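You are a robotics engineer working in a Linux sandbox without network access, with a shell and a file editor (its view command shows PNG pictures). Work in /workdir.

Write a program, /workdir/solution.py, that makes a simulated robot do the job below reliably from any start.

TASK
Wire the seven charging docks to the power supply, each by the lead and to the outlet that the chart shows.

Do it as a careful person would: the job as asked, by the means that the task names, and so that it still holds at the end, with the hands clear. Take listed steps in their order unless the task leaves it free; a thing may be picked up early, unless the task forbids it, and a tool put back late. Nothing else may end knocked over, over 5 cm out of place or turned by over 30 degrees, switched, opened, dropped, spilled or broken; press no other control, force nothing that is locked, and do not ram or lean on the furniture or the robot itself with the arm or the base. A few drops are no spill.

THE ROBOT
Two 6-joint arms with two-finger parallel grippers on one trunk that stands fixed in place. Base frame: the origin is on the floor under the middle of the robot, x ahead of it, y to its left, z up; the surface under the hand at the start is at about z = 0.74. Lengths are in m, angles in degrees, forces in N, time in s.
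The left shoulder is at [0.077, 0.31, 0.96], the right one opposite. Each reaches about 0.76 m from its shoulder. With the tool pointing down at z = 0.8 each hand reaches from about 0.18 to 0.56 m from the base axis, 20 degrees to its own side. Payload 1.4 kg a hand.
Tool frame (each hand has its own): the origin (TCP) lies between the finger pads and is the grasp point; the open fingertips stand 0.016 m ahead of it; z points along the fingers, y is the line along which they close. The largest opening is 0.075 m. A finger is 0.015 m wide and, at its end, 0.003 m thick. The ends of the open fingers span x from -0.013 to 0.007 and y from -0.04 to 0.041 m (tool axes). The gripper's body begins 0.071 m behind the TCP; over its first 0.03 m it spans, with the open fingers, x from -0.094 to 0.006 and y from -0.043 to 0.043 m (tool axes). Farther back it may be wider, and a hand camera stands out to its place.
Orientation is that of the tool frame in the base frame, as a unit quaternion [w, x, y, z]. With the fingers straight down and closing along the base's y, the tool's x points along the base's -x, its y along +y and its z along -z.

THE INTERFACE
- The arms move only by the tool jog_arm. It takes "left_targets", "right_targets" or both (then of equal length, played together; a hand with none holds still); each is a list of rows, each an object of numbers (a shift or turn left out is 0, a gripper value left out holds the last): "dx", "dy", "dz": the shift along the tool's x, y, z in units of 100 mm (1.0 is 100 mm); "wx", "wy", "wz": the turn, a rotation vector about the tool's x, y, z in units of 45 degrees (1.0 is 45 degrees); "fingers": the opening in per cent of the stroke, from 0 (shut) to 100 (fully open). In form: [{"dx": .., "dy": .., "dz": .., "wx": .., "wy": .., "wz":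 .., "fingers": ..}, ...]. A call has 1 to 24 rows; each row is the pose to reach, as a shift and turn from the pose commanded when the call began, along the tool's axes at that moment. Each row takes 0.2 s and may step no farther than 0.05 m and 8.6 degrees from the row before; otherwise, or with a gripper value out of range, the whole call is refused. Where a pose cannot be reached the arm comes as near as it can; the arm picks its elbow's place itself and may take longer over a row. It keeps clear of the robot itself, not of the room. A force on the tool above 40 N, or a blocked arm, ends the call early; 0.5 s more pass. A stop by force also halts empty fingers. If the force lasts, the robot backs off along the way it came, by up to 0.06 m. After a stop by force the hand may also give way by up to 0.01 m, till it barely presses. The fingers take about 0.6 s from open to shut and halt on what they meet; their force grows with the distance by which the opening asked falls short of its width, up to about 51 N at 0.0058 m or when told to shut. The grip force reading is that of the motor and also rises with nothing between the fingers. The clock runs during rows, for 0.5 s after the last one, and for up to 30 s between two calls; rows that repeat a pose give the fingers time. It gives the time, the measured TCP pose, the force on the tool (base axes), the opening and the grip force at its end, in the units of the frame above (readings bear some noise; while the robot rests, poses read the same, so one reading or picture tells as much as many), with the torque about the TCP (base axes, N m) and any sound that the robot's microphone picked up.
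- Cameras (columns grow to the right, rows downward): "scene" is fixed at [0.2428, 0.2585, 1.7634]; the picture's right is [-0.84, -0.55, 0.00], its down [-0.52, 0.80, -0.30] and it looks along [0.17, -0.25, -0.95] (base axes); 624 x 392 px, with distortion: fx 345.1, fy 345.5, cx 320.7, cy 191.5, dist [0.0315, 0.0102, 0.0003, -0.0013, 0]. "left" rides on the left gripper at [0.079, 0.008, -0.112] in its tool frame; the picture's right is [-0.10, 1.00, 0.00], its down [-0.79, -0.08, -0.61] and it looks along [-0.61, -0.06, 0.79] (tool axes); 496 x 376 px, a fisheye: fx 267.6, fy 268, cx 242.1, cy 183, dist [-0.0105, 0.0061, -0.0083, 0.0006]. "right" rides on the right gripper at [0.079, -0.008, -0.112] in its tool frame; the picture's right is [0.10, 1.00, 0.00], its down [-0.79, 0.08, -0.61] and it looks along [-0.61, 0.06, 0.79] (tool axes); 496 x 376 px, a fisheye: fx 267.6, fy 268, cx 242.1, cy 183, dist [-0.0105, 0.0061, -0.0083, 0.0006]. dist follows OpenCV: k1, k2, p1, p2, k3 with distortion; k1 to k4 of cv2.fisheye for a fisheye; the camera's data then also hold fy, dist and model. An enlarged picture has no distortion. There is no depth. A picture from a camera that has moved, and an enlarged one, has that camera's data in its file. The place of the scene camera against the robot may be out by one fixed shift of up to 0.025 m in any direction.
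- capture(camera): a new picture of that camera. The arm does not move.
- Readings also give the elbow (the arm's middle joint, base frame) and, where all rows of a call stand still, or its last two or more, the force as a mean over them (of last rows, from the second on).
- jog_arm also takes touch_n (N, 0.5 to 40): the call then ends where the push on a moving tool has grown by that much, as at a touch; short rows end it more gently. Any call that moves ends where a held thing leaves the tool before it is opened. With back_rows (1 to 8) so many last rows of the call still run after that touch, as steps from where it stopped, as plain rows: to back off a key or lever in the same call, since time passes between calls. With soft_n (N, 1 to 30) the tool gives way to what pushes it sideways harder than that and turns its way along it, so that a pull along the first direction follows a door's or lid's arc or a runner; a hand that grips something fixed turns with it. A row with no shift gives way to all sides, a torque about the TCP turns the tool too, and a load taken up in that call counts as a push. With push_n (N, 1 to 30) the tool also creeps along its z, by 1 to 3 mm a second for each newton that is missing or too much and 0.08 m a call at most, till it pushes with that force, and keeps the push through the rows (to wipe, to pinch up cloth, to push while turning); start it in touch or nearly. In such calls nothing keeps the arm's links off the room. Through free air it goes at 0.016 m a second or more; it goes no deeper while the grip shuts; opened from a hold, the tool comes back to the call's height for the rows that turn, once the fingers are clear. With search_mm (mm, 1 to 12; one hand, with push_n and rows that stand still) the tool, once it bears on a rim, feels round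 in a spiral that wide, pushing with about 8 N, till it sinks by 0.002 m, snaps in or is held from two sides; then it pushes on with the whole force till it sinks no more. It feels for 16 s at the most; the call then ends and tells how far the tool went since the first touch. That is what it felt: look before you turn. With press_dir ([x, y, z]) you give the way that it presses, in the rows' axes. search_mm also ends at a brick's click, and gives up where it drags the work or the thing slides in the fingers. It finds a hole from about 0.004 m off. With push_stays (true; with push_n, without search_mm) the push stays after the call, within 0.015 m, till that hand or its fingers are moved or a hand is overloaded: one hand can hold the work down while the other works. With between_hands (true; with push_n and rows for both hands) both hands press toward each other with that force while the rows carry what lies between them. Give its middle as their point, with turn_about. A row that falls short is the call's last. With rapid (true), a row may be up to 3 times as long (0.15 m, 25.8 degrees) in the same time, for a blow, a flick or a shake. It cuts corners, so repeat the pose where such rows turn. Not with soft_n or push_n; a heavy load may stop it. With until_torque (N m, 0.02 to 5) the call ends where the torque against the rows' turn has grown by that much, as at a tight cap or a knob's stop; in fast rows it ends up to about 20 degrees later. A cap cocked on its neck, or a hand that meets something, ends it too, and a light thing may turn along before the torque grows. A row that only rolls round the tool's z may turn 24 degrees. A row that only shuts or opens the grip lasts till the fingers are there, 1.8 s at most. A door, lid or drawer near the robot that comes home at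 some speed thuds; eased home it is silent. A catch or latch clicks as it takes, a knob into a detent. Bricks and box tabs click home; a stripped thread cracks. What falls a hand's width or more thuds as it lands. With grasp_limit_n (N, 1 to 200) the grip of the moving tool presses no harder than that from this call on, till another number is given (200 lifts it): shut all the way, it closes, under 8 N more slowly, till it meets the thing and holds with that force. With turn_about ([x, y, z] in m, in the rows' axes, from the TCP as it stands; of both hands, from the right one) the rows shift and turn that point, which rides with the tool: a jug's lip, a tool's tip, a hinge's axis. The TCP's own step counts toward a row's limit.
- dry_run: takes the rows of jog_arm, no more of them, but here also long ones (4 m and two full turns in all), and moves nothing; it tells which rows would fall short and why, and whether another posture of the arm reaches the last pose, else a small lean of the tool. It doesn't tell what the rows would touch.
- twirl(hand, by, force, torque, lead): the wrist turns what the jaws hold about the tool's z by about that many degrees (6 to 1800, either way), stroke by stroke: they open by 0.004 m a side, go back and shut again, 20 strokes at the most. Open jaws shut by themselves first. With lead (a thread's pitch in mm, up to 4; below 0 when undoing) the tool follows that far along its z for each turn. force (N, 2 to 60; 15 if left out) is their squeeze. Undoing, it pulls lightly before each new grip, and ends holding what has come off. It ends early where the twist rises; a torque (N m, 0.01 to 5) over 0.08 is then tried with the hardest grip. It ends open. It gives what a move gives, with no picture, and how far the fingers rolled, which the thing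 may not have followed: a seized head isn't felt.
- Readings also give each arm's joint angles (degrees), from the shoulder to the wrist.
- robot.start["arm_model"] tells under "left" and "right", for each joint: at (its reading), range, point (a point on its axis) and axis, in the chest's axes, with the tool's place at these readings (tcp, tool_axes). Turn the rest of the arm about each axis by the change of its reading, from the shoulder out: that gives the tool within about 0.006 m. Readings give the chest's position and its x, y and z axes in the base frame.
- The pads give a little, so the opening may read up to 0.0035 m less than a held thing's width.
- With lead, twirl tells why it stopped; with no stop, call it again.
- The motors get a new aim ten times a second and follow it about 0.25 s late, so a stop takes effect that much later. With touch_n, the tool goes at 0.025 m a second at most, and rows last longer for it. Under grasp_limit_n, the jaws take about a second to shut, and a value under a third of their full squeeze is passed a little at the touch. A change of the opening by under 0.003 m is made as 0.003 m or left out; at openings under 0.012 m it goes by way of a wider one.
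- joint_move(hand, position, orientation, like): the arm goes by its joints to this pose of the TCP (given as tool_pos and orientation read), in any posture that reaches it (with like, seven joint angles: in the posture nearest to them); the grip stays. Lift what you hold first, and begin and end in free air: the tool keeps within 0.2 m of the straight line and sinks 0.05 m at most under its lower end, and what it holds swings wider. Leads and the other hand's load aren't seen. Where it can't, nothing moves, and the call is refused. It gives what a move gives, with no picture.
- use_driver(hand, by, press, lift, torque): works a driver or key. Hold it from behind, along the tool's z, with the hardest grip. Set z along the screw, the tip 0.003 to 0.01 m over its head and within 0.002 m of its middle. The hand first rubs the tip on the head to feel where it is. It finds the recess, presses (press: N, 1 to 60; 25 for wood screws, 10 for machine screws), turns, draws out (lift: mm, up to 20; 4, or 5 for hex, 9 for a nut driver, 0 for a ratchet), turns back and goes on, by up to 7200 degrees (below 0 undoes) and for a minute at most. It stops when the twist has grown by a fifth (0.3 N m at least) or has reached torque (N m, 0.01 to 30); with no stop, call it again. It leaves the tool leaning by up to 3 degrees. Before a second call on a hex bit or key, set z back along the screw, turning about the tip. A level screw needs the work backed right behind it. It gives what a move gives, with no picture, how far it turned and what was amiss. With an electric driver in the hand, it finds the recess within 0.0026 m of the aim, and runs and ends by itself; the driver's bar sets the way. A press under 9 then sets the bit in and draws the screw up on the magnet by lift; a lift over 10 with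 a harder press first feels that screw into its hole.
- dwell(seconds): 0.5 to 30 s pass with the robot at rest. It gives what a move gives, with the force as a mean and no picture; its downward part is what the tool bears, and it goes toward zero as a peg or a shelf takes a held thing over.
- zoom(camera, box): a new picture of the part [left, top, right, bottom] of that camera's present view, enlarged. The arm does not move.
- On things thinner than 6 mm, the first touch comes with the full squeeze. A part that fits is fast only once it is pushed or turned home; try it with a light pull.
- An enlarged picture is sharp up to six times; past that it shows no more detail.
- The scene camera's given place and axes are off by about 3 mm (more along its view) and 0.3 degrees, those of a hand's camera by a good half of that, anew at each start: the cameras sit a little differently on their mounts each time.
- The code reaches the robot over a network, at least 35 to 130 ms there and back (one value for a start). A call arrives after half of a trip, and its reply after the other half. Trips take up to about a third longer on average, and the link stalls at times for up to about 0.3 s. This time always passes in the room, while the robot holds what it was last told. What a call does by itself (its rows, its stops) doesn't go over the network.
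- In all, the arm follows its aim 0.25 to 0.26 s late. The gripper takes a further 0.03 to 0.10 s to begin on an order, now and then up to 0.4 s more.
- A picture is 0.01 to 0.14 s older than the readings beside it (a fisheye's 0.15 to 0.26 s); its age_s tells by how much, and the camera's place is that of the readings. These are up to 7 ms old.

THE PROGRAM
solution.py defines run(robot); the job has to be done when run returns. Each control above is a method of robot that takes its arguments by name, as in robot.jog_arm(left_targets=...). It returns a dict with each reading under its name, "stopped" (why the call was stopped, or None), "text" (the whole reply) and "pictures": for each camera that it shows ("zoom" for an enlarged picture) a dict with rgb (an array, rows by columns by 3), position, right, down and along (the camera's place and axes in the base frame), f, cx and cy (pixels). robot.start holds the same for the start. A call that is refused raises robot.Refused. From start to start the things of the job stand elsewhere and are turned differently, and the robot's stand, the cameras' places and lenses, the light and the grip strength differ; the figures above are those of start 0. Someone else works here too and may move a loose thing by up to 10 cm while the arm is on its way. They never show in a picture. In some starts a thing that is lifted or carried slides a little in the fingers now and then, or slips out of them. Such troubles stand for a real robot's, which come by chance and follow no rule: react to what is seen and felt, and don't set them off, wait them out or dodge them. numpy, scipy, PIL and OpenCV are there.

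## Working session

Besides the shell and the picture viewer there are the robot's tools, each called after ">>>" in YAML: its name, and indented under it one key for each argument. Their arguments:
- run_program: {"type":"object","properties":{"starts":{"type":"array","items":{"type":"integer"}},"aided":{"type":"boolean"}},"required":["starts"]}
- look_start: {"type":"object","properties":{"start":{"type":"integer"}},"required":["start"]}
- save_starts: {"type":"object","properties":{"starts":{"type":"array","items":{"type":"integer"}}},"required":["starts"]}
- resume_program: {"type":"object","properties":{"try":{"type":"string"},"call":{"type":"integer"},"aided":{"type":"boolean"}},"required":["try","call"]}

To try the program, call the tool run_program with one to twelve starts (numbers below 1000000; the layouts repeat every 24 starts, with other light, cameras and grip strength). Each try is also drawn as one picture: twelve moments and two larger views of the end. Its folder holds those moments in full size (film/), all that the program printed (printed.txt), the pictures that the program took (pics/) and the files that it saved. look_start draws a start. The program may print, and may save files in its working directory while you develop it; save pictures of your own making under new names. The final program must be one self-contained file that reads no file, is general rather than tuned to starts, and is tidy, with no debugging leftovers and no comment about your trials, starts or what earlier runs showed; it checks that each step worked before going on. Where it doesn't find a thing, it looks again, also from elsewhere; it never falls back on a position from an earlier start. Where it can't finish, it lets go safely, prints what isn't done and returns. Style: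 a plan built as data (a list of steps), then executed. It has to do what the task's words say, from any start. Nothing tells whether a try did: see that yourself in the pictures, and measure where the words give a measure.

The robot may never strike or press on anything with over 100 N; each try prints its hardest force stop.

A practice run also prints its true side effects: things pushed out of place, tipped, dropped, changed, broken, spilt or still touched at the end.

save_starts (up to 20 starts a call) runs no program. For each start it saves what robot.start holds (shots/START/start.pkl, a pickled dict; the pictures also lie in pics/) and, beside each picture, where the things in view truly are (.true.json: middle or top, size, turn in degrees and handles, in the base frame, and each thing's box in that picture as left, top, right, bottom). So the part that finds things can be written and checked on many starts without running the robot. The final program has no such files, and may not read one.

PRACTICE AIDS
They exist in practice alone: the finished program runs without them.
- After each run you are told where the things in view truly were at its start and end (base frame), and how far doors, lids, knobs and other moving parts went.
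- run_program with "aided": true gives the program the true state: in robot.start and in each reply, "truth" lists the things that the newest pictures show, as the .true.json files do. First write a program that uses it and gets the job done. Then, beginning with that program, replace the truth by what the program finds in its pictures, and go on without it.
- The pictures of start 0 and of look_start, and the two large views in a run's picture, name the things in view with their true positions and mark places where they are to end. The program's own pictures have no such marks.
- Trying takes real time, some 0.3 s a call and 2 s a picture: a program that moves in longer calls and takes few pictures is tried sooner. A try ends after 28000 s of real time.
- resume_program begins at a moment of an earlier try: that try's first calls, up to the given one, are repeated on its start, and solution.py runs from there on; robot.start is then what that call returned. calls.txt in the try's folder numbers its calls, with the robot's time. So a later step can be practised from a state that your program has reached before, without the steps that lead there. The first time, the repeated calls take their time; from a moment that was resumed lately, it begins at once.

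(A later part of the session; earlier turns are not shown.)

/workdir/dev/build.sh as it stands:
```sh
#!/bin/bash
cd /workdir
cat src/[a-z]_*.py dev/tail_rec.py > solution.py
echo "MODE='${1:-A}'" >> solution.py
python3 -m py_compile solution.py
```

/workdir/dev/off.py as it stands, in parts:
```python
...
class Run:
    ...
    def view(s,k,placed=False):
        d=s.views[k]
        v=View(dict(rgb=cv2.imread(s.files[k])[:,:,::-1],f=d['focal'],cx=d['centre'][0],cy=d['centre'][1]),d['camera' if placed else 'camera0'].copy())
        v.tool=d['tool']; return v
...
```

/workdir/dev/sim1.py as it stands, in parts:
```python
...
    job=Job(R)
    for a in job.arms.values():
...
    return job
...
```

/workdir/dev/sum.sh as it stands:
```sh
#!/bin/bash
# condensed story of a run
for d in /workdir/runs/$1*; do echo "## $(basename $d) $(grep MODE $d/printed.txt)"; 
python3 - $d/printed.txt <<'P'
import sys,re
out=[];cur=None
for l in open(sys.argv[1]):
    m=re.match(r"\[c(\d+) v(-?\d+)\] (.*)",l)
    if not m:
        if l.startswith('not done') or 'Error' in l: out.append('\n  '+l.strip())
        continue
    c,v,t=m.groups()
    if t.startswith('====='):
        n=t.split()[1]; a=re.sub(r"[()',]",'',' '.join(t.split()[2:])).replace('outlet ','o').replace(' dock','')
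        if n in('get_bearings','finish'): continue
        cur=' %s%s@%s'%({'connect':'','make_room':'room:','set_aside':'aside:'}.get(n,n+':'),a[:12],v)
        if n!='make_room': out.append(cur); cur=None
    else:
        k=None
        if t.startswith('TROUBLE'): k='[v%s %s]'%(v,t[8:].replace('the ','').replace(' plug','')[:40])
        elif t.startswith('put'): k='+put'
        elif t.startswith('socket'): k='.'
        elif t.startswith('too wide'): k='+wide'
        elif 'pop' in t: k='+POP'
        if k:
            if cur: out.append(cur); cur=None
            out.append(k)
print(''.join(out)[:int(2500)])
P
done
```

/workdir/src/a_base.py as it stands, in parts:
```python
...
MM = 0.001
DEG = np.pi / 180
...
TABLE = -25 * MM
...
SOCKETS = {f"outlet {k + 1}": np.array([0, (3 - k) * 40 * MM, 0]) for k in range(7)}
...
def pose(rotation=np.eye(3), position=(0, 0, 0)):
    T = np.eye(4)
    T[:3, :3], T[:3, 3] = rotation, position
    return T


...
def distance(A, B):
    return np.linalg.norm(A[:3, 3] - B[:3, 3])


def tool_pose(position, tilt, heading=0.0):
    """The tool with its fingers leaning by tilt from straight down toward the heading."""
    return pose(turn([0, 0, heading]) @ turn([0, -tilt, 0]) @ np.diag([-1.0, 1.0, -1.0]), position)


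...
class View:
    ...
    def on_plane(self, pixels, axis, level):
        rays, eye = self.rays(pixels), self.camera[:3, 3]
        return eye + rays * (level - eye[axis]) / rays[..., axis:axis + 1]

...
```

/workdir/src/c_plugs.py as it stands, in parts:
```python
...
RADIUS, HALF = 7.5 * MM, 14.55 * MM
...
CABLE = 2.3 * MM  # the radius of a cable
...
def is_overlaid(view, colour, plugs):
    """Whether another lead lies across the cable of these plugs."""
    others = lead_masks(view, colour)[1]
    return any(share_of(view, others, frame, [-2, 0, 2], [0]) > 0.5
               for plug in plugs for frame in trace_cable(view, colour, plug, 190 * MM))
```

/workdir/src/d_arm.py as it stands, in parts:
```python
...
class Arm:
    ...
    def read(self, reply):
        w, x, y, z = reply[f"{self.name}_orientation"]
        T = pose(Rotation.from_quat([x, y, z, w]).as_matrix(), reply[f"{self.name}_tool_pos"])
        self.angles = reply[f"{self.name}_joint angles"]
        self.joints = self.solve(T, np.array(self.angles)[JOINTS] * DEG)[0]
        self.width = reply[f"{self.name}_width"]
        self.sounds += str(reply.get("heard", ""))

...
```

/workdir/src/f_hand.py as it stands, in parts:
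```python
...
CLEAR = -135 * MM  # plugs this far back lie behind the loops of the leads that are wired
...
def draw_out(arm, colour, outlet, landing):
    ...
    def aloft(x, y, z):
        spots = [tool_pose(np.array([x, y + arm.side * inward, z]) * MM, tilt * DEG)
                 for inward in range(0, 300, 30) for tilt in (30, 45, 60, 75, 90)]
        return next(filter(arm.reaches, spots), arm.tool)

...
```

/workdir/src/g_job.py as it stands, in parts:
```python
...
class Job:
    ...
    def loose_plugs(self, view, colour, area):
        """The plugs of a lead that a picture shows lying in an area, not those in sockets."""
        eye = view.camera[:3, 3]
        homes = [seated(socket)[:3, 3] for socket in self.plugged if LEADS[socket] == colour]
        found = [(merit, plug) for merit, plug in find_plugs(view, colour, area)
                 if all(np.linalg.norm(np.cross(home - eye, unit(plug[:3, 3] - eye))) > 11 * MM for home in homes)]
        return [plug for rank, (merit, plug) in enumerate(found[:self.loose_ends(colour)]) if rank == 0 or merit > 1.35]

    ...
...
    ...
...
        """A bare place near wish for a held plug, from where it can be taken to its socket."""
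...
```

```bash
            cost = (0.27 + 0.08 * tugs + 0.6 * (1 - share_of(view, own, frame, range(-9, 10), [0]))
                    + share_of(view, leads, frame, range(-10, 17), beside) + 0.7 * distance(place, plug) - 0.035)
            for arm, tilt, reverse in itertools.product(self.ready, (3, 20), (False, True)):
                yield Grip(cost + 0.002 * tilt + 0.2 * reverse, "tug", plug, arm, place, holding(tilt * DEG, 0, 0, reverse))

    def choose(self, view, colour, plugs, toward, socket, sure=True):
        """The cheapest grip that an arm can make; plugs that are not surely seen are only tugged."""
        def price(grip):
            gaps = np.array([distance(tool_for(grip.place, grip.hold), tool_for(old.place, old.hold)) for old in self.tried])
            return (grip.cost + 0.5 * np.linalg.norm(grip.plug[:3, 3] - toward)
                    + 0.02 * (grip.arm is not self.nearest_arm(toward[1] if grip.purpose == "insert" else grip.plug[1, 3]))
                    + np.sum(0.03 * np.exp(-(gaps / (3 * MM)) ** 2) + 0.13 * np.exp(-(gaps / (14 * MM)) ** 2)))

        grips = [grip for plug in plugs for grip in self.cable_grips(view, colour, plug)]
        grips += [grip for plug in plugs if sure for grip in self.body_grips(view, colour, plug, socket)]
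        for grip in sorted(grips, key=price):
            if self.can_grasp(grip.arm, grip.place, grip.hold):
                if grip.purpose != "insert" or can_insert(grip.arm, socket, grip.hold):
                    return grip
        raise Trouble(f"no hand can get at the {colour} plug")

    def free_spot(self, arm, plug, hold, wish, socket):
        """A bare place near wish for a held plug, from where it can be taken to its socket."""
        taken = np.any([mask for _, mask in colour_layers(self.overview).values()], axis=0).astype(np.float32)
        room = np.stack(np.broadcast_arrays(np.arange(-24, 27, 3)[:, None], np.arange(-18, 19, 2), 0), axis=-1) * MM
        options = []
        for x, y, heading in itertools.product(range(-155, -45, 15), range(-320, 321, 10), (0, -30, 30, -60, 60, -90, 90)):
            spot = plug_pose(x * MM, y * MM, TABLE + RADIUS, heading * DEG)
            if distance(spot, plug) > 25 * MM:
                pixels = self.overview.project(apply(spot, room))
                crowd = sample(taken, pixels).mean() + 0.1 * (1 - self.overview.inside(pixels).mean())
                options.append((np.linalg.norm(spot[:2, 3] - wish) + 0.5 * crowd + 0.08 * abs(heading * DEG), spot))
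        takers = [(other, holding(tilt * DEG)) for other in self.ready for tilt in (30, 36)
                  if socket is None or can_insert(other, socket, holding(tilt * DEG))]
        fallback = None
        for _, spot in sorted(options, key=lambda option: option[0])[:1500]:
            if self.can_grasp(arm, spot, hold):
                if any(self.can_grasp(other, shifted(spot, [0, -other.side * 20 * MM, 0]), grip) for other, grip in takers):
                    return spot
                fallback = spot if fallback is None else fallback
        if fallback is None:
            raise Trouble("there is no place to lay the plug down")
        return fallback

    def note_move(self, colour, plug, spot=None):
        """Notes that a plug is gone from its place, and where it lies now."""
        self.lying[colour] = [other for other in self.lying[colour] if distance(other, plug) > 20 * MM]
        self.lying[colour] += [] if spot is None else [spot]

    def take(self, colour, plugs, toward, socket=None):
        """Picks up one of these plugs, or only tugs it free. Returns the grip; None after a tug."""
        rough = min(plugs, key=lambda plug: np.linalg.norm(plug[:3, 3] - toward)
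                    + 0.06 * sum(distance(old.plug, plug) < 20 * MM for old in self.tried))
        seen, view = self.inspect(self.nearest_arm((rough[1, 3] + toward[1]) / 2), colour, rough)
        grip = self.choose(view, colour, seen or [rough], toward, socket, bool(seen))
        say("choice", grip.purpose, grip.arm.name, "%.2f" % grip.cost, show(grip.plug), len(seen), "place", show(grip.place), "hold", show(tool_pose([0, 0, 0], TILT) @ grip.hold))
        self.tried.append(grip)
        arm, plug = self.use(grip.arm), grip.plug
        if grip.purpose == "tug":
            hold = grip.hold @ pose(position=[distance(grip.place, plug), 0, RADIUS - CABLE])
            spot = self.free_spot(arm, plug, hold, [min(plug[0, 3] - 40 * MM, CLEAR), plug[1, 3]], socket)
            say("tug", colour, show(spot))
            grasp_cable(arm, colour, grip.place, grip.hold)
            self.note_move(colour, plug, spot)
            tug(arm, colour, hold, spot)
            return None
        hold = grasp(arm, colour, plug, grip.hold, view.camera[:3, 3] - plug[:3, 3])
        arm.move(backed_off(arm, arm.tool, 12 * MM, 20 * MM), backed_off(arm, arm.tool, 40 * MM, 36 * MM), pace=10 * MM)
        hold, view = check_hold(arm, colour, hold)
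        draped = share_of(view, lead_masks(view, colour)[1], arm.tool @ hold, range(-12, 14), range(-5, 6), 6) > 0.06
        fit = grip.purpose == "insert" and not draped and is_firm(arm, hold) and can_insert(arm, socket, hold, 36 * DEG, 3 * MM)
        say("fit", fit, "draped", draped)
        return grip._replace(hold=hold, purpose="insert" if fit else "move")

    def put(self, colour, grip, wish, socket=None):
        spot = self.free_spot(grip.arm, grip.plug, grip.hold, wish, socket)
        say("put", colour, show(spot))
        self.note_move(colour, grip.plug, spot)
        lay_down(grip.arm, colour, grip.hold, spot)

    # The steps of the plan.

    def get_bearings(self, hand):
        """Learns where the station is for one hand, and where the plugs lie on its side."""
        arm = self.use(self.arms[hand])
        calibrate(arm)
        if arm not in self.ready:
            self.ready.append(arm)
        for y in (70 * MM, 230 * MM):
            self.survey(arm.side * y, COLOURS, arm)

    def pull_back(self, colour):
        """Moves a lead's plugs behind the loops that other leads will make."""
        for _ in range(5):
            plugs = [plug for plug in self.find(colour, 0) if plug[0, 3] > CLEAR + 25 * MM]
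            if not plugs:
                return
            grip = self.take(colour, plugs, plugs[0][:3, 3])
            if grip:
                self.put(colour, grip, [CLEAR - 15 * MM, grip.plug[1, 3]])
        raise Trouble(f"the {colour} plugs cannot be pulled back")

    def connect(self, socket):
        """Puts a loose plug of the right lead into a socket."""
        colour, mouth = LEADS[socket], SOCKETS[socket]
        for _ in range(6):
            plugs = self.find(colour, mouth[1])
            buried = self.loose_ends(colour) == 2 and is_overlaid(self.overview, colour, plugs)
            grip = self.take(colour, plugs, mouth, socket)
            if grip is None:
                continue
            wish = grip.plug[:2, 3]
            if buried and is_firm(grip.arm, grip.hold):
                span = next(SOCKETS[other][1] for other in LEADS if LEADS[other] == colour and other != socket) - mouth[1]
                landing = np.array([CLEAR + 15 * MM, mouth[1] + np.sign(span) * max(abs(span) / 1.5, 100 * MM)])
                say("draw out", landing * 1000)
                draw_out(grip.arm, colour, mouth[1], landing)
                self.lying[colour], wish = [plug_pose(*landing, TABLE + RADIUS, 0)], [-90 * MM, mouth[1]]
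            if grip.purpose == "insert":
                break
            self.put(colour, grip, wish, socket)
        else:
            raise Trouble(f"the {colour} plug cannot be brought to {socket}")
        self.note_move(colour, grip.plug, shifted(seated(socket), [CLEAR, 0, 0]))
        insert(grip.arm, colour, socket, grip.hold)
        self.lying[colour].pop()
        self.plugged.add(socket)
        self.tried.clear()
        let_go(grip.arm)

    def shortfalls(self):
        """How far each plug stands out of its socket, as seen from above; None where it is gone."""
        readings, empty = {socket: [] for socket in self.plugged}, set()
        for y in np.array([200, 70, -70, -200]) * MM:
            arm = self.use(self.nearest_arm(y))
            spots = [tool_pose([x * MM, y, 203 * MM], tilt * DEG) for x in (-5, -35, -65) for tilt in (15, 22)]
            arm.move(next(filter(arm.reaches, spots), spots[-1]), pace=45 * MM, opening=STROKE)
            view = arm.look(box_round([20 * MM, y, 27 * MM], [60 * MM, 150 * MM, 35 * MM]))
            near = [socket for socket in self.plugged if abs(SOCKETS[socket][1] - y) < 135 * MM]
            for socket, short in standing_out(view, near).items():
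                own = lead_masks(view, LEADS[socket])[0]
                if short is not None:
                    readings[socket].append(short)
                elif (share_of(view, own, seated(socket), range(-10, 11), range(-4, 5)) < 0.3
                      and find_socket(view, SOCKETS[socket]) is not None):
                    empty.add(socket)
        say("shortfalls", {s: np.round(np.array(r) * 1000, 1).tolist() for s, r in sorted(readings.items())}, empty)
        return {socket: np.mean(shorts) if shorts else None if socket in empty else 0.0
                for socket, shorts in readings.items()}

    def reseat(self, socket, short):
        """Grips a plug that has crept out of its socket and pushes it home again."""
        options = [(arm, holding(tilt * DEG)) for tilt in (30, 36, 22) for arm in self.ready]
        arm, hold = next(((arm, hold) for arm, hold in options if can_insert(arm, socket, hold)), options[0])
        self.use(arm).move(shifted(tool_for(seated(socket), hold), [-40 * MM, 0, 110 * MM]), pace=40 * MM)
        hold = grasp(arm, LEADS[socket], seated(socket, short), hold)
        if is_firm(arm, hold):
            push_home(arm, hold, SOCKETS[socket])
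        let_go(arm)

    def check_all(self):
        """Looks at every socket, and mends what is not right."""
        for last in (False, False, False, True):
            shorts = self.shortfalls()
            self.plugged -= {socket for socket, short in shorts.items() if short is None}
            faults = [socket for socket in SOCKETS if socket not in self.plugged or shorts[socket] > 2 * MM]
            if not faults:
                return
            if last:
                raise Trouble("these may not be right: " + ", ".join(faults))
            for socket in faults:
                self.carry_out(("reseat", socket, shorts[socket]) if socket in self.plugged else ("connect", socket), 2)

    def finish(self):
        for arm in self.arms.values():
            park(arm)

    def carry_out(self, step, attempts):
        """Carries out a step, freeing the hands after each miss. Returns why it failed, or None."""
        for _ in range(attempts):
            say("=====", step[0], step[1:])
            try:
                return getattr(self, step[0])(*step[1:])
            except (Trouble, self.arms["left"].robot.Refused) as trouble:
                say("TROUBLE", trouble)
                reason = str(trouble)
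                for arm in self.ready:
                    free_hand(arm)
        return reason


def standing_out(view, sockets):
    """How far the plugs in these sockets stand out, measured against each other; None if unseen."""
    slack = np.r_[6 * MM, 4 * MM, 0.3 * MM, 1e-6, 2 * DEG, 2 * DEG]
    fits = {socket: fit_plug(view, LEADS[socket], seated(socket), slack, 6 * MM) for socket in sockets}
    seen = [socket for socket in sockets if fits[socket][1] > 0.45]
    shorts = dict.fromkeys(sockets)
    if seen:
        homes = np.array([seated(socket)[:3, 3] for socket in seen])
        pixels = view.project([fits[socket][0][:3, 3] for socket in seen])
        fit_camera(view, homes, pixels, view.camera, np.r_[[2 * MM] * 3, [0.4 * DEG] * 3], 0.6)
        for socket, home, pixel in zip(seen, homes, pixels):
            shorts[socket] = home[0] - view.on_plane(pixel, 2, home[2])[0]
    return shorts


def make_plan():
    """The steps, each as the name of one of Job's methods and its arguments."""
    plan = [("get_bearings", "left"), ("get_bearings", "right")]
    if MODE == "B":
        plan += [("pull_back", "blue"), ("pull_back", "yellow")]
    for outlet, _, dock in sorted(CHART, key=lambda row: (1, 2, 4, 3, 6, 7, 5).index(row[0])):
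        plan += [("connect", f"outlet {outlet}"), ("connect", f"{dock} dock")]
    return plan + [("check_all",), ("finish",)]


def run(robot):
    job = Job(robot)
    for step in make_plan():
        trouble = job.carry_out(step, 1 if step[0] == "check_all" else 5)
        if trouble:
            print("not done:", *step, "-", trouble)


E
dev/build.sh A; python3 -m pyflakes solution.py 2>&1 | head
cat > dev/sim1.py <<'E'
exec(open('/workdir/dev/off.py').read())
import time
def say(*a): print(*a)
def show(p): return "(%.1f %.1f %.1f h%.1f p%.1f)" % (*(p[:3, 3] * 1000), heading_of(p) / DEG, pitch_of(p) / DEG)
def mkjob(y0):
    class R: start=pickle.load(open('/workdir/shots/0/start.pkl','rb'))
    job=Job(R)
    for a in job.arms.values():
        a.errors[:3]=-np.array([0.4955,y0,0.7645]); job.ready.append(a)
    return job
if __name__=='__main__':
  for y0 in (-0.02,-0.12):
    job=mkjob(y0)
    for t in (22,30,36,43):
        print(t,[ (s[:4]+s[-1], ''.join(a.name[0] for a in job.ready if can_insert(a,s,holding(t*DEG)))) for s in SOCKETS])
  print([(b,t,round(1000*clearance(tool_for(seated('outlet 4'),holding(t*DEG,b*MM))),1),round(1000*clearance(tool_for(seated('mister dock'),holding(t*DEG,b*MM))),1),apply(np.linalg.inv(holding(t*DEG,b*MM)),HEEL)[[0,2]].round(4)*1000) for b in (1,4,7) for t in (22,30,43)])
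  job=mkjob(0); a=job.ready[0]
  for x,z in ((-90,130),(-90,250),(-90,360),(-90,460),(-180,460),(-70,460),(-70,360),(-170,260),(-110,130)):
    print(x,z,[next(((i,t) for i in range(0,300,30) for t in (30,45,60,75,90) if a.reaches(tool_pose(np.array([x,y+i,z])*MM,t*DEG))),None) for y in (400,300,200,100,0,-100)])
E
python3 dev/sim1.py
```

```text
python3.13: No module named pyflakes
22 [('outl1', ''), ('outl2', ''), ('outl3', ''), ('outl4', ''), ('outl5', ''), ('outl6', ''), ('outl7', ''), ('torck', 'l'), ('radik', 'l'), ('scank', 'l'), ('scruk', ''), ('mistk', 'r'), ('battk', 'r'), ('pagek', 'r')]
30 [('outl1', 'lr'), ('outl2', 'lr'), ('outl3', 'lr'), ('outl4', 'lr'), ('outl5', 'lr'), ('outl6', 'lr'), ('outl7', 'r'), ('torck', 'l'), ('radik', 'l'), ('scank', 'l'), ('scruk', 'r'), ('mistk', 'r'), ('battk', 'r'), ('pagek', 'r')]
36 [('outl1', 'lr'), ('outl2', 'lr'), ('outl3', 'lr'), ('outl4', 'lr'), ('outl5', 'lr'), ('outl6', 'lr'), ('outl7', 'r'), ('torck', 'l'), ('radik', 'l'), ('scank', 'l'), ('scruk', 'lr'), ('mistk', 'r'), ('battk', 'r'), ('pagek', 'r')]
43 [('outl1', 'lr'), ('outl2', 'lr'), ('outl3', 'lr'), ('outl4', 'lr'), ('outl5', 'lr'), ('outl6', 'lr'), ('outl7', 'lr'), ('torck', 'l'), ('radik', 'l'), ('scank', 'lr'), ('scruk', 'lr'), ('mistk', 'r'), ('battk', 'r'), ('pagek', 'r')]
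22 [('outl1', ''), ('outl2', ''), ('outl3', ''), ('outl4', ''), ('outl5', ''), ('outl6', ''), ('outl7', ''), ('torck', 'l'), ('radik', 'l'), ('scank', ''), ('scruk', 'r'), ('mistk', 'r'), ('battk', 'r'), ('pagek', 'r')]
30 [('outl1', 'lr'), ('outl2', 'lr'), ('outl3', 'lr'), ('outl4', 'r'), ('outl5', 'r'), ('outl6', 'r'), ('outl7', 'r'), ('torck', 'l'), ('radik', 'l'), ('scank', 'r'), ('scruk', 'r'), ('mistk', 'r'), ('battk', 'r'), ('pagek', 'r')]
36 [('outl1', 'lr'), ('outl2', 'lr'), ('outl3', 'lr'), ('outl4', 'lr'), ('outl5', 'r'), ('outl6', 'r'), ('outl7', 'r'), ('torck', 'l'), ('radik', 'l'), ('scank', 'lr'), ('scruk', 'r'), ('mistk', 'r'), ('battk', 'r'), ('pagek', 'r')]
43 [('outl1', 'lr'), ('outl2', 'lr'), ('outl3', 'lr'), ('outl4', 'lr'), ('outl5', 'r'), ('outl6', 'r'), ('outl7', 'r'), ('torck', 'l'), ('radik', 'lr'), ('scank', 'lr'), ('scruk', 'r'), ('mistk', 'r'), ('battk', 'r'), ('pagek', 'r')]
[(1, 22, np.float64(2.5), np.float64(4.0), array([-6.6, -6.1])), (1, 30, np.float64(6.2), np.float64(8.1), array([-6.2, -5.9])), (1, 43, np.float64(11.2), np.float64(11.2), array([-5.4, -4.8])), (4, 22, np.float64(5.5), np.float64(6.4), array([-9.6, -6.1])), (4, 30, np.float64(9.2), np.float64(9.2), array([-9.2, -5.9])), (4, 43, np.float64(14.2), np.float64(14.2), array([-8.4, -4.8])), (7, 22, np.float64(8.5), np.float64(7.0), array([-12.6,  -6.1])), (7, 30, np.float64(12.2), np.float64(12.2), array([-12.2,  -5.9])), (7, 43, np.float64(17.2), np.float64(15.7), array([-11.4,  -4.8]))]
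-90 130 [(0, 30), (0, 30), (0, 30), (0, 30), (0, 30), (0, 30)]
-90 250 [(0, 30), (0, 30), (0, 30), (0, 30), (0, 30), (0, 60)]
-90 360 [(0, 30), (0, 30), (0, 30), (0, 45), (0, 60), (0, 75)]
-90 460 [(0, 60), (0, 60), (0, 60), (0, 60), (0, 75), (0, 90)]
-180 460 [(30, 60), (0, 45), (240, 60), (0, 60), (0, 75), (0, 90)]
-70 460 [(0, 60), (0, 60), (0, 60), (0, 60), (0, 75), (0, 90)]
-70 360 [(0, 30), (0, 30), (0, 30), (0, 45), (0, 60), (0, 75)]
-170 260 [(0, 30), (90, 30), (0, 30), (0, 30), (0, 30), (0, 45)]
-110 130 [(0, 30), (0, 30), (0, 30), (0, 30), (0, 30), (0, 30)]
```

```bash
cd /workdir; python3 - <<'E'
s=open('src/f_hand.py').read()
s=s.replace('''        spots = [tool_pose(np.array([x, y + arm.side * inward, z]) * MM, tilt * DEG)
                 for inward in range(0, 300, 30) for tilt in (30, 45, 60, 75, 90)]
''','''        spots = (tool_pose(np.array([x + ahead, y + arm.side * aside, z]) * MM, tilt * DEG)
                 for aside in range(0, 300, 30) for ahead in (0, 20, 40) for tilt in (30, 45, 60, 75, 90))
''')
open('src/f_hand.py','w').write(s)
E
dev/build.sh A
cat > dev/t32.py <<'E'
__name__='x'
exec(open('/workdir/dev/sim1.py').read())
for name,y0,k,col,sock,plugged in (('014_start2',-.12,97,'blue','outlet 3',['outlet 1','outlet 2']),('014_start2',-.12,72,'white','scanner dock',['outlet 4']),('014_start13',-.07,59,'green','outlet 2',['outlet 1']),('014_start13',-.07,9,'red','outlet 1',[]),('014_start13',-.07,8,'white','outlet 4',[]),('014_start22',-.07,83,'purple','outlet 5',[])):
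    r=Run(name); v=r.view(k); job=mkjob(y0); job.overview=v; job.plugged=set(plugged); t=time.time()
    c=v.on_plane(v.centre*0+248,2,TABLE)
    ps=job.loose_plugs(v,col,(-0.3,0.065,c[1]-0.2,c[1]+0.2))
    g=job.choose(v,col,ps,SOCKETS[sock],sock); t1=time.time()
    hold=g.hold @ pose(position=[distance(g.place, g.plug), 0, RADIUS - CABLE]) if g.purpose=='tug' else g.hold
    spot=job.free_spot(g.arm,g.plug,hold,[min(g.plug[0,3]-.04,CLEAR),g.plug[1,3]],sock)
    print(name,k,[show(p) for p in ps],is_overlaid(v,col,ps),g.purpose,g.arm.name,round(g.cost,2),show(g.place),show(spot),round(t1-t,1),round(time.time()-t1,1))
E
python3 dev/t32.py
```

```text
014_start2 97 ['(-133.7 164.4 -18.9 h0.3 p-2.8)', '(-130.4 182.6 -18.9 h-9.4 p-3.5)'] False tug left 0.27 (-177.4 164.5 -22.7 h-3.2 p0.0) (-155.0 130.0 -17.5 h0.0 p0.0) 0.5 0.6
014_start2 72 ['(-106.7 -120.7 -19.2 h-49.6 p-0.2)'] True insert right 0.1 (-106.7 -120.7 -19.2 h-49.6 p-0.2) (-155.0 -110.0 -17.5 h0.0 p0.0) 0.4 0.5
014_start13 59 ['(-65.0 39.5 -18.2 h-16.9 p-0.6)', '(-56.4 127.1 -17.4 h-11.2 p-0.9)'] True tug left 0.28 (-110.2 126.1 -22.7 h3.1 p0.0) (-140.0 150.0 -17.5 h0.0 p0.0) 0.5 0.4
014_start13 9 ['(-129.6 304.1 -20.4 h16.9 p-8.9)', '(-122.7 259.3 -20.3 h17.7 p-6.7)'] True insert left 0.03 (-129.6 304.1 -20.4 h16.9 p-8.9) (-140.0 220.0 -17.5 h0.0 p0.0) 0.4 0.4
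014_start13 8 ['(-52.5 -70.0 -18.3 h-19.9 p-2.7)', '(-37.0 -26.0 -18.2 h-19.7 p-4.6)'] False insert right 0.0 (-37.0 -26.0 -18.2 h-19.7 p-4.6) (-125.0 -20.0 -17.5 h0.0 p0.0) 0.4 0.4
014_start22 83 ['(-83.8 -280.2 -19.7 h-26.7 p-5.3)', '(-106.6 -321.2 -19.4 h-27.8 p-4.6)'] True insert right 0.0 (-83.8 -280.2 -19.7 h-26.7 p-5.3) (-125.0 -280.0 -17.5 h0.0 p0.0) 0.4 0.4
```

>>> run_program:
  starts: [2,13,7,22]
  aided: true

```text
start 2: the program ran to its end; ended at 1118 s after 745 calls; force stops 0; side effects: none; picture: runs/016_start2/film.png
truly, at the start (base frame, m): red lead middle [0.368, 0.134, 0.743]; red plug middle [0.466, 0.199, 0.747], turned 112.0 degrees; red plug middle [0.483, 0.156, 0.747], turned 112.0 degrees; blue lead middle [0.25, 0.065, 0.743]; blue plug middle [0.365, 0.063, 0.747], turned 80.0 degrees; blue plug middle [0.362, 0.045, 0.747], turned 90.0 degrees; yellow lead middle [0.332, -0.008, 0.743]; yellow plug middle [0.449, -0.008, 0.747], turned 79.0 degrees; yellow plug middle [0.439, -0.053, 0.747], turned 78.0 degrees; green lead middle [0.279, -0.111, 0.743]; green plug middle [0.395, -0.097, 0.747], turned 86.0 degrees; green plug middle [0.392, -0.143, 0.747], turned 86.0 degrees; white lead middle [0.256, -0.208, 0.743]; white plug middle [0.371, -0.186, 0.747], turned 90.0 degrees; white plug middle [0.37, -0.232, 0.747], turned 90.0 degrees; orange lead middle [0.426, -0.331, 0.744]
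truly, at the end (base frame, m): red lead middle [0.434, 0.001, 0.829]; red plug middle [0.556, 0.06, 0.819], turned 91.0 degrees; red plug middle [0.48, 0.0, 0.764], turned 91.0 degrees; blue lead middle [0.432, -0.02, 0.783]; blue plug middle [0.555, -0.12, 0.818], turned 89.0 degrees; blue plug middle [0.31, -0.043, 0.748], turned -60.0 degrees; yellow lead middle [0.453, -0.172, 0.761]; yellow plug middle [0.556, -0.21, 0.819], turned 90.0 degrees; yellow plug middle [0.481, -0.24, 0.764], turned 90.0 degrees; green lead middle [0.458, 0.052, 0.81]; green plug middle [0.481, -0.04, 0.764], turned 90.0 degrees; green plug middle [0.556, 0.15, 0.819], turned 90.0 degrees; white lead middle [0.437, -0.035, 0.766]; white plug middle [0.48, -0.12, 0.763], turned 92.0 degrees; white plug middle [0.556, -0.03, 0.819], turned 90.0 degrees; orange lead middle [0.423, -0.309, 0.767]
1]   push (8, 11, 11) [10.87 -1.77  2.64] 0.0134 
[c697 v121]   stop: stopped in row 5 (right hand): the arm was blocked; the commanded pose is now the measured one
[c697 v121]   push (11, 15, 18, 20, 20) [13.2  -0.38  1.79] 0.0134 
[c699 v121]   stop: stopped in row 9 (right hand): the arm was blocked; the commanded pose is now the measured one
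[c699 v121]   push (12, 18, 23, 26, 26) [13.62 -0.51  2.14] 0.0134 snap
[c703 v121] ===== connect ('battery dock',)
[c705 v122] survey right -140 purple(-137.4 -136.5 -19.8 h-34.6 p-5.5)
[c707 v123] choice insert right 0.00 (-135.5 -137.0 -20.2 h-37.1 p-2.9) 1 place (-135.5 -137.0 -20.2 h-37.1 p-2.9) hold (12.0 0.0 -11.0 h0.0 p0.0)
[c710 v124] hover (-133.3 -137.8 -18.7 h-37.1 p-0.1) 1.00 (-136.1 -136.1 -16.4 h-36.9 p-2.4) 1.00 (-141.5 -132.5 -11.8 h-36.5 p-6.6) 0.56 (-133.6 -137.7 -18.5 h-37.1 p-0.2) 1.00
[c713 v124] down -0.4 [ 2.74  1.47 -0.44]
[c714 v124] grip 0.0135
[c716 v125] held (9.9 -0.5 -10.6 h0.2 p1.6) 0.65 heel [-7.25  0.51 -6.08] expected [-7.21  0.   -6.29] w 0.0135
[c716 v125] fit True draped False
[c717 v125]   haul (-170.0 -103.5 79.6 h-37.2 p-0.5) strain 0.3 0.0135
[c718 v125]   haul (-105.6 -129.1 78.9 h-25.2 p-0.7) strain 0.3 0.0135
[c719 v125]   haul (-41.3 -154.9 79.8 h-12.5 p-1.2) strain 0.1 0.0135
[c720 v125]   haul (19.3 -179.8 80.2 h-0.3 p-1.6) strain 0.6 0.0135
[c721 v125]   haul (20.3 -181.4 54.8 h-0.3 p-1.9) strain 0.5 0.0135
[c724 v127] held (10.0 -0.5 -10.7 h-0.0 p1.8) 0.65 heel [-7.36  0.48 -5.95] expected [-7.25  0.51 -6.08] w 0.0135
[c724 v127] socket True [0.   2.03 0.45] tip [-12.42  -0.82   0.83] bias [-0.13  0.23 -0.3  -0.16 -0.16 -0.34] elbow 102
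[c725 v127] near [-1.58 -0.14  0.49]
[c726 v127] poke [ 4.04 -0.78 -1.62]
[c727 v127]   push (4, 4) [ 6.75  0.52 -0.31] 0.0135 
[c728 v127]   push (8, 11, 11) [10.72  0.44  0.92] 0.0135 
[c729 v127]   stop: stopped in row 5 (right hand): the arm was blocked; the commanded pose is now the measured one
[c729 v127]   push (11, 15, 18, 20, 20) [14.51 -0.21  0.29] 0.0135 snap
[c733 v127] ===== check_all ()
[c744 v131] shortfalls {'battery dock': [0.1, -0.1], 'mister dock': [-0.4, -0.0], 'outlet 1': [0.8, 0.5], 'outlet 2': [-0.3, -0.8], 'outlet 3': [], 'outlet 4': [0.2, 0.5], 'outlet 5': [1.4, 1.9], 'outlet 6': [-0.1, 0.1], 'outlet 7': [-0.1, -0.0], 'pager dock': [-0.1], 'radio dock': [-0.2, -0.3], 'scanner dock': [0.2, -0.6], 'scrubber dock': [0.2, 0.0], 'torch dock': [-0.1]} set()
[c744 v131] ===== finish ()
real time 1938 in calls 1873

start 13: the program ran to its end; ended at 1258 s after 841 calls; force stops 0; side effects: none; picture: runs/016_start13/film.png
truly, at the start (base frame, m): red lead middle [0.262, 0.175, 0.744]; red plug middle [0.367, 0.234, 0.747], turned 107.0 degrees; red plug middle [0.374, 0.19, 0.747], turned 109.0 degrees; blue lead middle [0.369, 0.21, 0.745]; blue plug middle [0.483, 0.188, 0.747], turned 68.0 degrees; blue plug middle [0.465, 0.146, 0.747], turned 68.0 degrees; yellow lead middle [0.293, 0.113, 0.746]; yellow plug middle [0.394, 0.068, 0.748], turned -108.0 degrees; yellow plug middle [0.37, 0.028, 0.747], turned -140.0 degrees; green lead middle [0.346, 0.03, 0.743]; green plug middle [0.461, 0.007, 0.747], turned 68.0 degrees; green plug middle [0.443, -0.036, 0.747], turned 67.0 degrees; white lead middle [0.34, -0.077, 0.743]; white plug middle [0.457, -0.093, 0.747], turned 71.0 degrees; white plug middle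 [0.442, -0.136, 0.747], turned 71.0 degrees; orange lead middle [0.317, -0.215, 0.743]
truly, at the end (base frame, m): red lead middle [0.42, 0.124, 0.773]; red plug middle [0.554, 0.111, 0.818], turned 87.0 degrees; red plug middle [0.478, 0.051, 0.764], turned 88.0 degrees; blue lead middle [0.44, -0.009, 0.769]; blue plug middle [0.556, -0.07, 0.819], turned 90.0 degrees; blue plug middle [0.48, -0.029, 0.764], turned 88.0 degrees; yellow lead middle [0.419, -0.146, 0.785]; yellow plug middle [0.479, -0.187, 0.772], turned 82.0 degrees; yellow plug middle [0.555, -0.159, 0.819], turned 88.0 degrees; green lead middle [0.429, 0.133, 0.787]; green plug middle [0.479, 0.011, 0.764], turned 87.0 degrees; green plug middle [0.555, 0.2, 0.819], turned -88.0 degrees; white lead middle [0.371, -0.114, 0.761]; white plug middle [0.388, -0.21, 0.748], turned -128.0 degrees; white plug middle [0.399, -0.116, 0.772], turned 60.0 degrees; orange lead middle [0.431, -0.271, 0.76]
37
[c781 v152] fit False draped True
[c781 v152] draw out [-120.  100.]
[c782 v152]   haul (-80.3 -58.9 66.8 h-9.9 p-1.1) strain 0.5 0.0137
[c783 v152]   haul (-79.8 -54.2 116.2 h-0.4 p-0.5) strain 0.9 0.0137
[c784 v152]   haul (-79.2 -57.8 163.9 h0.2 p-1.2) strain 1.9 0.0137
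[c785 v152]   stop: stopped in row 4 (right hand): the held thing left the tool; the commanded pose is now the measured one
[c785 v152] TROUBLE the right arm was stopped on its way
[c788 v152] ===== connect ('scanner dock',)
[c790 v153] survey right -67 white(-191.4 -148.8 -18.8 h-135.1 p1.1) white(-17.8 -36.7 -16.9 h-42.7 p3.5)
[c792 v154] choice tug right 0.41 (-41.2 -72.2 -17.6 h25.7 p4.2) 1 place (-79.6 -39.9 -22.7 h-72.5 p0.0) hold (5.7 0.0 -9.4 h0.0 p27.0)
[c792 v154] tug white (-140.0 -40.0 -17.5 h0.0 p0.0)
[c795 v155] cable -5.5 0.28
[c795 v155] TROUBLE the white cable is no longer where it was
[c799 v155] ===== connect ('scanner dock',)
[c801 v156] survey right -93 white(-190.3 -150.7 -19.2 h-131.8 p-4.1) white(-17.0 -34.3 -18.3 h-32.3 p-1.7)
[c803 v157] choice tug right 0.50 (-32.1 -64.0 -17.4 h25.1 p0.2) 1 place (-67.5 -60.8 -22.7 h-60.7 p0.0) hold (5.7 0.0 -9.4 h0.0 p27.0)
[c803 v157] tug white (-140.0 -40.0 -17.5 h0.0 p0.0)
[c806 v158] cable -2.0 0.85
[c813 v158] down 8.5 [1.38 1.54 6.97]
[c814 v158] grip 0.0011
[c815 v158]   haul (-80.9 -32.2 -13.9 h-61.5 p-25.6) strain 0.2 0.0009
[c816 v158]   haul (-117.8 -35.3 -16.3 h-30.5 p-25.1) strain 1.0 0.0009
[c817 v158]   haul (-142.9 -40.3 -14.1 h-0.4 p-21.1) strain 4.5 0.0011
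[c823 v159] survey right -75 white(-78.2 -43.4 -18.8 h-17.0 p-3.8) white(-107.8 -141.2 -18.4 h-32.4 p-3.0)
[c825 v160] choice insert left 0.19 (-85.6 -53.3 -15.2 h-16.3 p3.0) 1 place (-85.6 -53.3 -15.2 h-16.3 p3.0) hold (15.0 0.0 -14.5 h0.0 p0.0)
[c830 v161] hover (-89.3 -51.6 -15.8 h-18.1 p4.5) 0.28 (-87.9 -52.7 -8.7 h-18.8 p2.8) 0.39 (-89.9 -52.8 -2.1 h-21.5 p2.9) 0.30
[c830 v161] TROUBLE the white plug is no longer where it was
[c840 v165] shortfalls {'battery dock': [-0.2, -1.2], 'mister dock': [-0.3, -0.9], 'outlet 1': [0.9, 1.1], 'outlet 2': [-0.2, 0.1], 'outlet 3': [-0.4, -0.3], 'outlet 5': [-0.1, 0.4], 'outlet 6': [0.7, 0.5], 'outlet 7': [-2.5, -2.8], 'pager dock': [1.1], 'radio dock': [-0.4, -0.0], 'scrubber dock': [-0.1, -0.5], 'torch dock': [0.0]} set()
[c840 v165] TROUBLE these may not be right: outlet 4, scanner dock
not done: check_all - these may not be right: outlet 4, scanner dock
[c840 v165] ===== finish ()
real time 2181 in calls 2092

start 7: the program ran to its end; ended at 1136 s after 745 calls; force stops 0; side effects: none; picture: runs/016_start7/film.png
truly, at the start (base frame, m): red lead middle [0.391, 0.255, 0.743]; red plug middle [0.501, 0.293, 0.747], turned 97.0 degrees; red plug middle [0.507, 0.247, 0.747], turned 97.0 degrees; blue lead middle [0.268, 0.097, 0.744]; blue plug middle [0.356, 0.178, 0.747], turned 124.0 degrees; blue plug middle [0.379, 0.132, 0.748], turned 117.0 degrees; yellow lead middle [0.328, 0.147, 0.744]; yellow plug middle [0.447, 0.134, 0.747], turned 72.0 degrees; yellow plug middle [0.426, 0.089, 0.747], turned 73.0 degrees; green lead middle [0.344, 0.063, 0.743]; green plug middle [0.458, 0.032, 0.747], turned 64.0 degrees; green plug middle [0.437, -0.008, 0.747], turned 64.0 degrees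; white lead middle [0.282, -0.08, 0.743]; white plug middle [0.398, -0.098, 0.747], turned 70.0 degrees; white plug middle [0.383, -0.141, 0.747], turned 70.0 degrees; orange lead middle [0.265, -0.222, 0.743]
truly, at the end (base frame, m): red lead middle [0.423, 0.165, 0.766]; red plug middle [0.556, 0.16, 0.819], turned 90.0 degrees; red plug middle [0.481, 0.1, 0.764], turned 90.0 degrees; blue lead middle [0.434, -0.041, 0.763]; blue plug middle [0.556, -0.02, 0.819], turned -89.0 degrees; blue plug middle [0.481, 0.02, 0.764], turned 90.0 degrees; yellow lead middle [0.433, -0.083, 0.766]; yellow plug middle [0.556, -0.11, 0.819], turned 90.0 degrees; yellow plug middle [0.481, -0.14, 0.764], turned 90.0 degrees; green lead middle [0.444, 0.172, 0.777]; green plug middle [0.481, 0.06, 0.764], turned 90.0 degrees; green plug middle [0.556, 0.25, 0.819], turned 90.0 degrees; white lead middle [0.434, 0.065, 0.773]; white plug middle [0.481, -0.02, 0.764], turned 90.0 degrees; white plug middle [0.556, 0.07, 0.819], turned 91.0 degrees; orange lead middle [0.424, -0.215, 0.767]
127]   push (8, 11, 11) [10.82 -1.71  1.81] 0.0133 
[c697 v127]   stop: stopped in row 5 (right hand): the arm was blocked; the commanded pose is now the measured one
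[c697 v127]   push (11, 15, 18, 20, 20) [15.54  0.13  0.76] 0.0133 snap
[c701 v127] ===== connect ('battery dock',)
[c703 v128] survey right -301 purple(-106.9 -277.2 -19.5 h-63.1 p1.3)
[c705 v129] choice insert right 0.00 (-105.7 -275.8 -20.5 h-62.1 p-2.4) 1 place (-105.7 -275.8 -20.5 h-62.1 p-2.4) hold (12.0 0.0 -11.0 h0.0 p0.0)
[c708 v130] hover (-105.2 -279.4 -18.5 h-62.3 p0.2) 1.00 (-106.8 -276.8 -16.4 h-62.1 p-1.8) 1.00 (-110.1 -271.4 -12.2 h-61.8 p-5.9) 0.69 (-105.5 -279.0 -18.2 h-62.3 p0.0) 1.00
[c710 v130] down 1.2 [2.76 1.91 1.19]
[c711 v130] grip 0.0135
[c713 v131] held (10.5 -1.3 -11.7 h0.0 p2.8) 0.72 heel [-7.98  1.34 -4.8 ] expected [-9.06  0.   -4.51] w 0.0135
[c713 v131] fit True draped False
[c714 v131]   haul (-126.4 -231.3 81.8 h-62.5 p0.2) strain 0.6 0.0135
[c715 v131]   haul (-76.3 -214.8 81.0 h-41.9 p-0.8) strain 0.1 0.0135
[c716 v131]   haul (-26.8 -195.7 81.1 h-20.7 p-2.0) strain 0.2 0.0135
[c717 v131]   haul (19.0 -179.4 82.0 h-0.0 p-2.9) strain 0.3 0.0135
[c718 v131]   haul (20.5 -176.6 56.7 h0.3 p-2.7) strain 0.4 0.0135
[c721 v133] held (9.8 -1.4 -11.3 h-0.0 p2.4) 0.7 heel [-7.23  1.38 -5.23] expected [-7.98  1.34 -4.8 ] w 0.0135
[c721 v133] socket True [-0.   -0.76 -0.52] tip [-13.12   0.17   1.13] bias [-0.1  -0.02 -0.03 -0.22  0.15 -0.  ] elbow 96
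[c723 v133] near [-4.22 -0.05  0.32]
[c724 v133] poke [ 4.66 -1.71 -1.3 ]
[c725 v133]   push (4, 4) [ 6.54  0.41 -0.08] 0.0135 
[c726 v133]   push (8, 11, 11) [11.21 -0.07  1.32] 0.0135 
[c727 v133]   stop: stopped in row 5 (right hand): the arm was blocked; the commanded pose is now the measured one
[c727 v133]   push (11, 15, 18, 20, 20) [10.86  0.43  0.14] 0.0135 
[c729 v133]   stop: stopped in row 9 (right hand): the arm was blocked; the commanded pose is now the measured one
[c729 v133]   push (12, 18, 23, 26, 26) [15.21  0.24  0.61] 0.0135 snap
[c733 v133] ===== check_all ()
[c744 v137] shortfalls {'battery dock': [0.0, 0.0], 'mister dock': [0.2, 0.1], 'outlet 1': [0.1, 0.2], 'outlet 2': [-0.2, -0.0], 'outlet 3': [-0.1, -0.0], 'outlet 4': [-0.1, 0.0], 'outlet 5': [-0.0, -0.1], 'outlet 6': [-0.4, 0.0], 'outlet 7': [0.0, -0.1], 'pager dock': [-0.0], 'radio dock': [-0.2, -0.3], 'scanner dock': [0.3, 0.1], 'scrubber dock': [0.1, 0.5], 'torch dock': [0.0]} set()
[c744 v137] ===== finish ()
real time 1761 in calls 1700

start 22: the program ran to its end; ended at 992 s after 665 calls; force stops 1, the hardest at 40 N; side effects: none; picture: runs/016_start22/film.png
truly, at the start (base frame, m): red lead middle [0.395, 0.156, 0.743]; red plug middle [0.497, 0.215, 0.747], turned 108.0 degrees; red plug middle [0.511, 0.171, 0.747], turned 108.0 degrees; blue lead middle [0.279, 0.086, 0.744]; blue plug middle [0.383, 0.142, 0.748], turned 107.0 degrees; blue plug middle [0.396, 0.097, 0.747], turned 107.0 degrees; yellow lead middle [0.349, 0.072, 0.748]; yellow plug middle [0.465, 0.081, 0.747], turned 82.0 degrees; yellow plug middle [0.458, 0.035, 0.747], turned 81.0 degrees; green lead middle [0.307, -0.013, 0.743]; green plug middle [0.422, -0.038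, 0.747], turned 67.0 degrees; green plug middle [0.404, -0.08, 0.747], turned 67.0 degrees; white lead middle [0.335, -0.204, 0.743]; white plug middle [0.428, -0.133, 0.747], turned 117.0 degrees; white plug middle [0.448, -0.174, 0.747], turned 117.0 degrees; orange lead middle [0.396, -0.329, 0.744]
truly, at the end (base frame, m): red lead middle [0.433, 0.131, 0.769]; red plug middle [0.556, 0.11, 0.819], turned 90.0 degrees; red plug middle [0.481, 0.05, 0.764], turned 90.0 degrees; blue lead middle [0.443, -0.092, 0.766]; blue plug middle [0.556, -0.07, 0.819], turned 90.0 degrees; blue plug middle [0.481, -0.03, 0.764], turned 90.0 degrees; yellow lead middle [0.434, -0.139, 0.77]; yellow plug middle [0.556, -0.16, 0.819], turned 90.0 degrees; yellow plug middle [0.481, -0.19, 0.764], turned 90.0 degrees; green lead middle [0.428, 0.124, 0.775]; green plug middle [0.481, 0.01, 0.764], turned 90.0 degrees; green plug middle [0.556, 0.2, 0.819], turned 91.0 degrees; white lead middle [0.433, 0.017, 0.767]; white plug middle [0.481, -0.07, 0.764], turned 90.0 degrees; white plug middle [0.556, 0.02, 0.819], turned 90.0 degrees; orange lead middle [0.424, -0.266, 0.766]
(11, 15, 18, 20, 20) [10.24  0.04  0.11] 0.0134 
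[c617 v107]   stop: stopped in row 9 (right hand): the arm was blocked; the commanded pose is now the measured one
[c617 v107]   push (12, 18, 23, 26, 26) [14.14  0.14  0.62] 0.0134 snap
[c621 v107] ===== connect ('battery dock',)
[c623 v108] survey right -322 purple(-120.8 -281.9 -19.2 h-66.0 p-0.5)
[c625 v109] choice insert right 0.00 (-120.0 -279.8 -20.1 h-66.1 p-1.8) 1 place (-120.0 -279.8 -20.1 h-66.1 p-1.8) hold (12.0 0.0 -11.0 h0.0 p0.0)
[c628 v110] hover (-118.6 -283.1 -18.3 h-66.2 p0.2) 1.00 (-120.0 -280.3 -16.1 h-66.1 p-2.0) 1.00 (-122.8 -274.8 -11.7 h-65.8 p-6.2) 0.67 (-118.8 -282.7 -18.0 h-66.2 p0.0) 1.00
[c630 v110] down 1.4 [1.02 0.45 1.36]
[c631 v110] grip 0.0132
[c633 v111] held (11.7 -0.2 -12.9 h0.0 p1.1) 0.63 heel [-8.93  0.17 -3.77] expected [-9.05  0.   -4.5 ] w 0.0132
[c633 v111] fit True draped False
[c634 v111]   haul (-137.4 -234.4 82.4 h-66.1 p-0.4) strain 0.4 0.0132
[c635 v111]   haul (-84.3 -217.8 80.0 h-44.4 p-0.7) strain 0.1 0.0132
[c636 v111]   haul (-32.1 -198.8 81.0 h-22.2 p-0.9) strain 0.1 0.0132
[c637 v111]   haul (19.2 -180.8 83.9 h0.0 p-0.9) strain 0.1 0.0132
[c638 v111]   haul (18.4 -179.1 57.5 h0.3 p-1.0) strain 0.1 0.0132
[c641 v113] held (11.5 -0.2 -12.8 h-0.2 p1.2) 0.63 heel [-8.82  0.16 -3.82] expected [-8.93  0.17 -3.77] w 0.0132
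[c641 v113] socket True [-0.    0.16  0.32] tip [-11.02  -0.98   0.64] bias [ 0.03  0.01 -0.25  0.07  0.22  0.03] elbow 93
[c643 v113] near [-2.81  0.15 -0.57]
[c644 v113] poke [ 3.86 -0.18  0.15]
[c645 v113]   push (4, 4) [ 6.29 -0.18  1.56] 0.0132 
[c646 v113]   push (8, 11, 11) [ 8.55 -0.15  2.57] 0.0132 
[c647 v113]   stop: stopped in row 5 (right hand): the arm was blocked; the commanded pose is now the measured one
[c647 v113]   push (11, 15, 18, 20, 20) [6.69 0.13 2.16] 0.0132 
[c649 v113]   stop: stopped in row 9 (right hand): the arm was blocked; the commanded pose is now the measured one
[c649 v113]   push (12, 18, 23, 26, 26) [16.14 -0.19  0.19] 0.0132 snap
[c653 v113] ===== check_all ()
[c664 v117] shortfalls {'battery dock': [-0.2, -0.1], 'mister dock': [0.0, 0.1], 'outlet 1': [0.0, 0.1], 'outlet 2': [-0.1, -0.0], 'outlet 3': [-0.1, -0.1], 'outlet 4': [-0.0, -0.0], 'outlet 5': [-0.1, -0.0], 'outlet 6': [-0.1, 0.1], 'outlet 7': [0.1, -0.0], 'pager dock': [-0.1], 'radio dock': [-0.1, -0.2], 'scanner dock': [0.2, 0.3], 'scrubber dock': [0.1, 0.2], 'torch dock': [0.0]} set()
[c664 v117] ===== finish ()
real time 1602 in calls 1549
```

```bash
cd /workdir; python3 - <<'E'
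s=open('dev/sum.sh').read()
s=s.replace("elif t.startswith('socket'): k='.'","elif t.startswith('socket'): k='.'\n        elif t.startswith('tug'): k='+tug'\n        elif t.startswith('draw out'): k='+DRAW'")
open('dev/sum.sh','w').write(s)
E
dev/sum.sh 016; grep -n "force\|40 N" runs/016_start22/printed.txt | head; grep -h "stop:" runs/016*/printed.txt | sed 's/.*stop://; s/row [0-9]*//' | sort | uniq -c
```

```text
## 016_start13 MODE A
 o1@19+DRAW. radio@25. o2@31+DRAW. torch@37. o4@43[v44 right arm was stopped on its way] o4@44[v45 right arm was stopped on its way] o4@45[v46 right arm was stopped on its way] o4@46[v47 right arm was stopped on its way] o4@47[v48 right arm was stopped on its way]
  not done: connect outlet 4 - the right arm was stopped on its way scanner@48[v49 right arm was stopped on its way] scanner@49[v50 right arm was stopped on its way] scanner@50[v51 right arm was stopped on its way] scanner@51[v51 right arm was stopped on its way] scanner@51[v52 right arm was stopped on its way]
  not done: connect scanner dock - the right arm was stopped on its way o3@52+DRAW[v56 blue lead is snagged] o3@56. scrubber@62+put+tug. o6@75. pager@81. o7@87+put. mister@97+put+tug. o5@110+DRAW. battery@116. check_all:@122 o4@126[v127 right arm was stopped on its way] o4@127[v128 right arm was stopped on its way] scanner@128[v129 right arm was stopped on its way] scanner@129[v130 right arm was stopped on its way] o4@134[v135 right arm was stopped on its way] o4@135[v136 right arm was stopped on its way] scanner@136[v137 right arm was stopped on its way] scanner@137[v138 right arm was stopped on its way] o4@142[v143 right arm was stopped on its way] o4@143+DRAW[v152 right arm was stopped on its way] scanner@152+tug[v155 white cable is no longer where it was] scanner@155+tug[v161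 white is no longer where it was][v165 these may not be right: outlet 4, scanne]
  not done: check_all - these may not be right: outlet 4, scanner dock
## 016_start2 MODE A
 o1@19. radio@25. o2@31. torch@37[v43 green has shifted in fingers] torch@43. o4@49. scanner@55. o3@61+tug. scrubber@70. o6@76+DRAW. pager@82.. o7@89+tug+tug+put+DRAW. mister@105+tug. o5@114+DRAW.. battery@121. check_all:@127
## 016_start22 MODE A
 o1@19+DRAW. radio@25. o2@31. torch@37. o4@43. scanner@49. o3@55+tug+DRAW.. scrubber@65. o6@71+DRAW. pager@77. o7@83+tug+DRAW. mister@92+tug. o5@101. battery@107. check_all:@113
## 016_start7 MODE A
 o1@19. radio@25. o2@31+DRAW. torch@37[v43 green has shifted in fingers] torch@43. o4@49. scanner@55[v59 white sits badly in fingers] scanner@59[v63 white sits badly in fingers] scanner@63+put[v71 white sits badly in fingers] scanner@71. o3@77+DRAW.. scrubber@84. o6@90. pager@96. o7@102+tug+put. mister@115. o5@121. battery@127. check_all:@133
231:[c368 v71]   stop: stopped in row 8 (right hand): the force on the tool passed its limit at 40 N (the readings are from after the stop); the commanded pose is now the measured one
      2  stopped in  (left hand): the arm was blocked (hand on something outside); the commanded pose is now the measured one
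     23  stopped in  (left hand): the arm was blocked; the commanded pose is now the measured one
     16  stopped in  (right hand): the arm was blocked (forearm on something outside); the commanded pose is now the measured one
     56  stopped in  (right hand): the arm was blocked; the commanded pose is now the measured one
      1  stopped in  (right hand): the force on the tool passed its limit at 40 N (the readings are from after the stop); the commanded pose is now the measured one
      1  stopped in  (right hand): the held thing left the tool; the commanded pose is now the measured one
```

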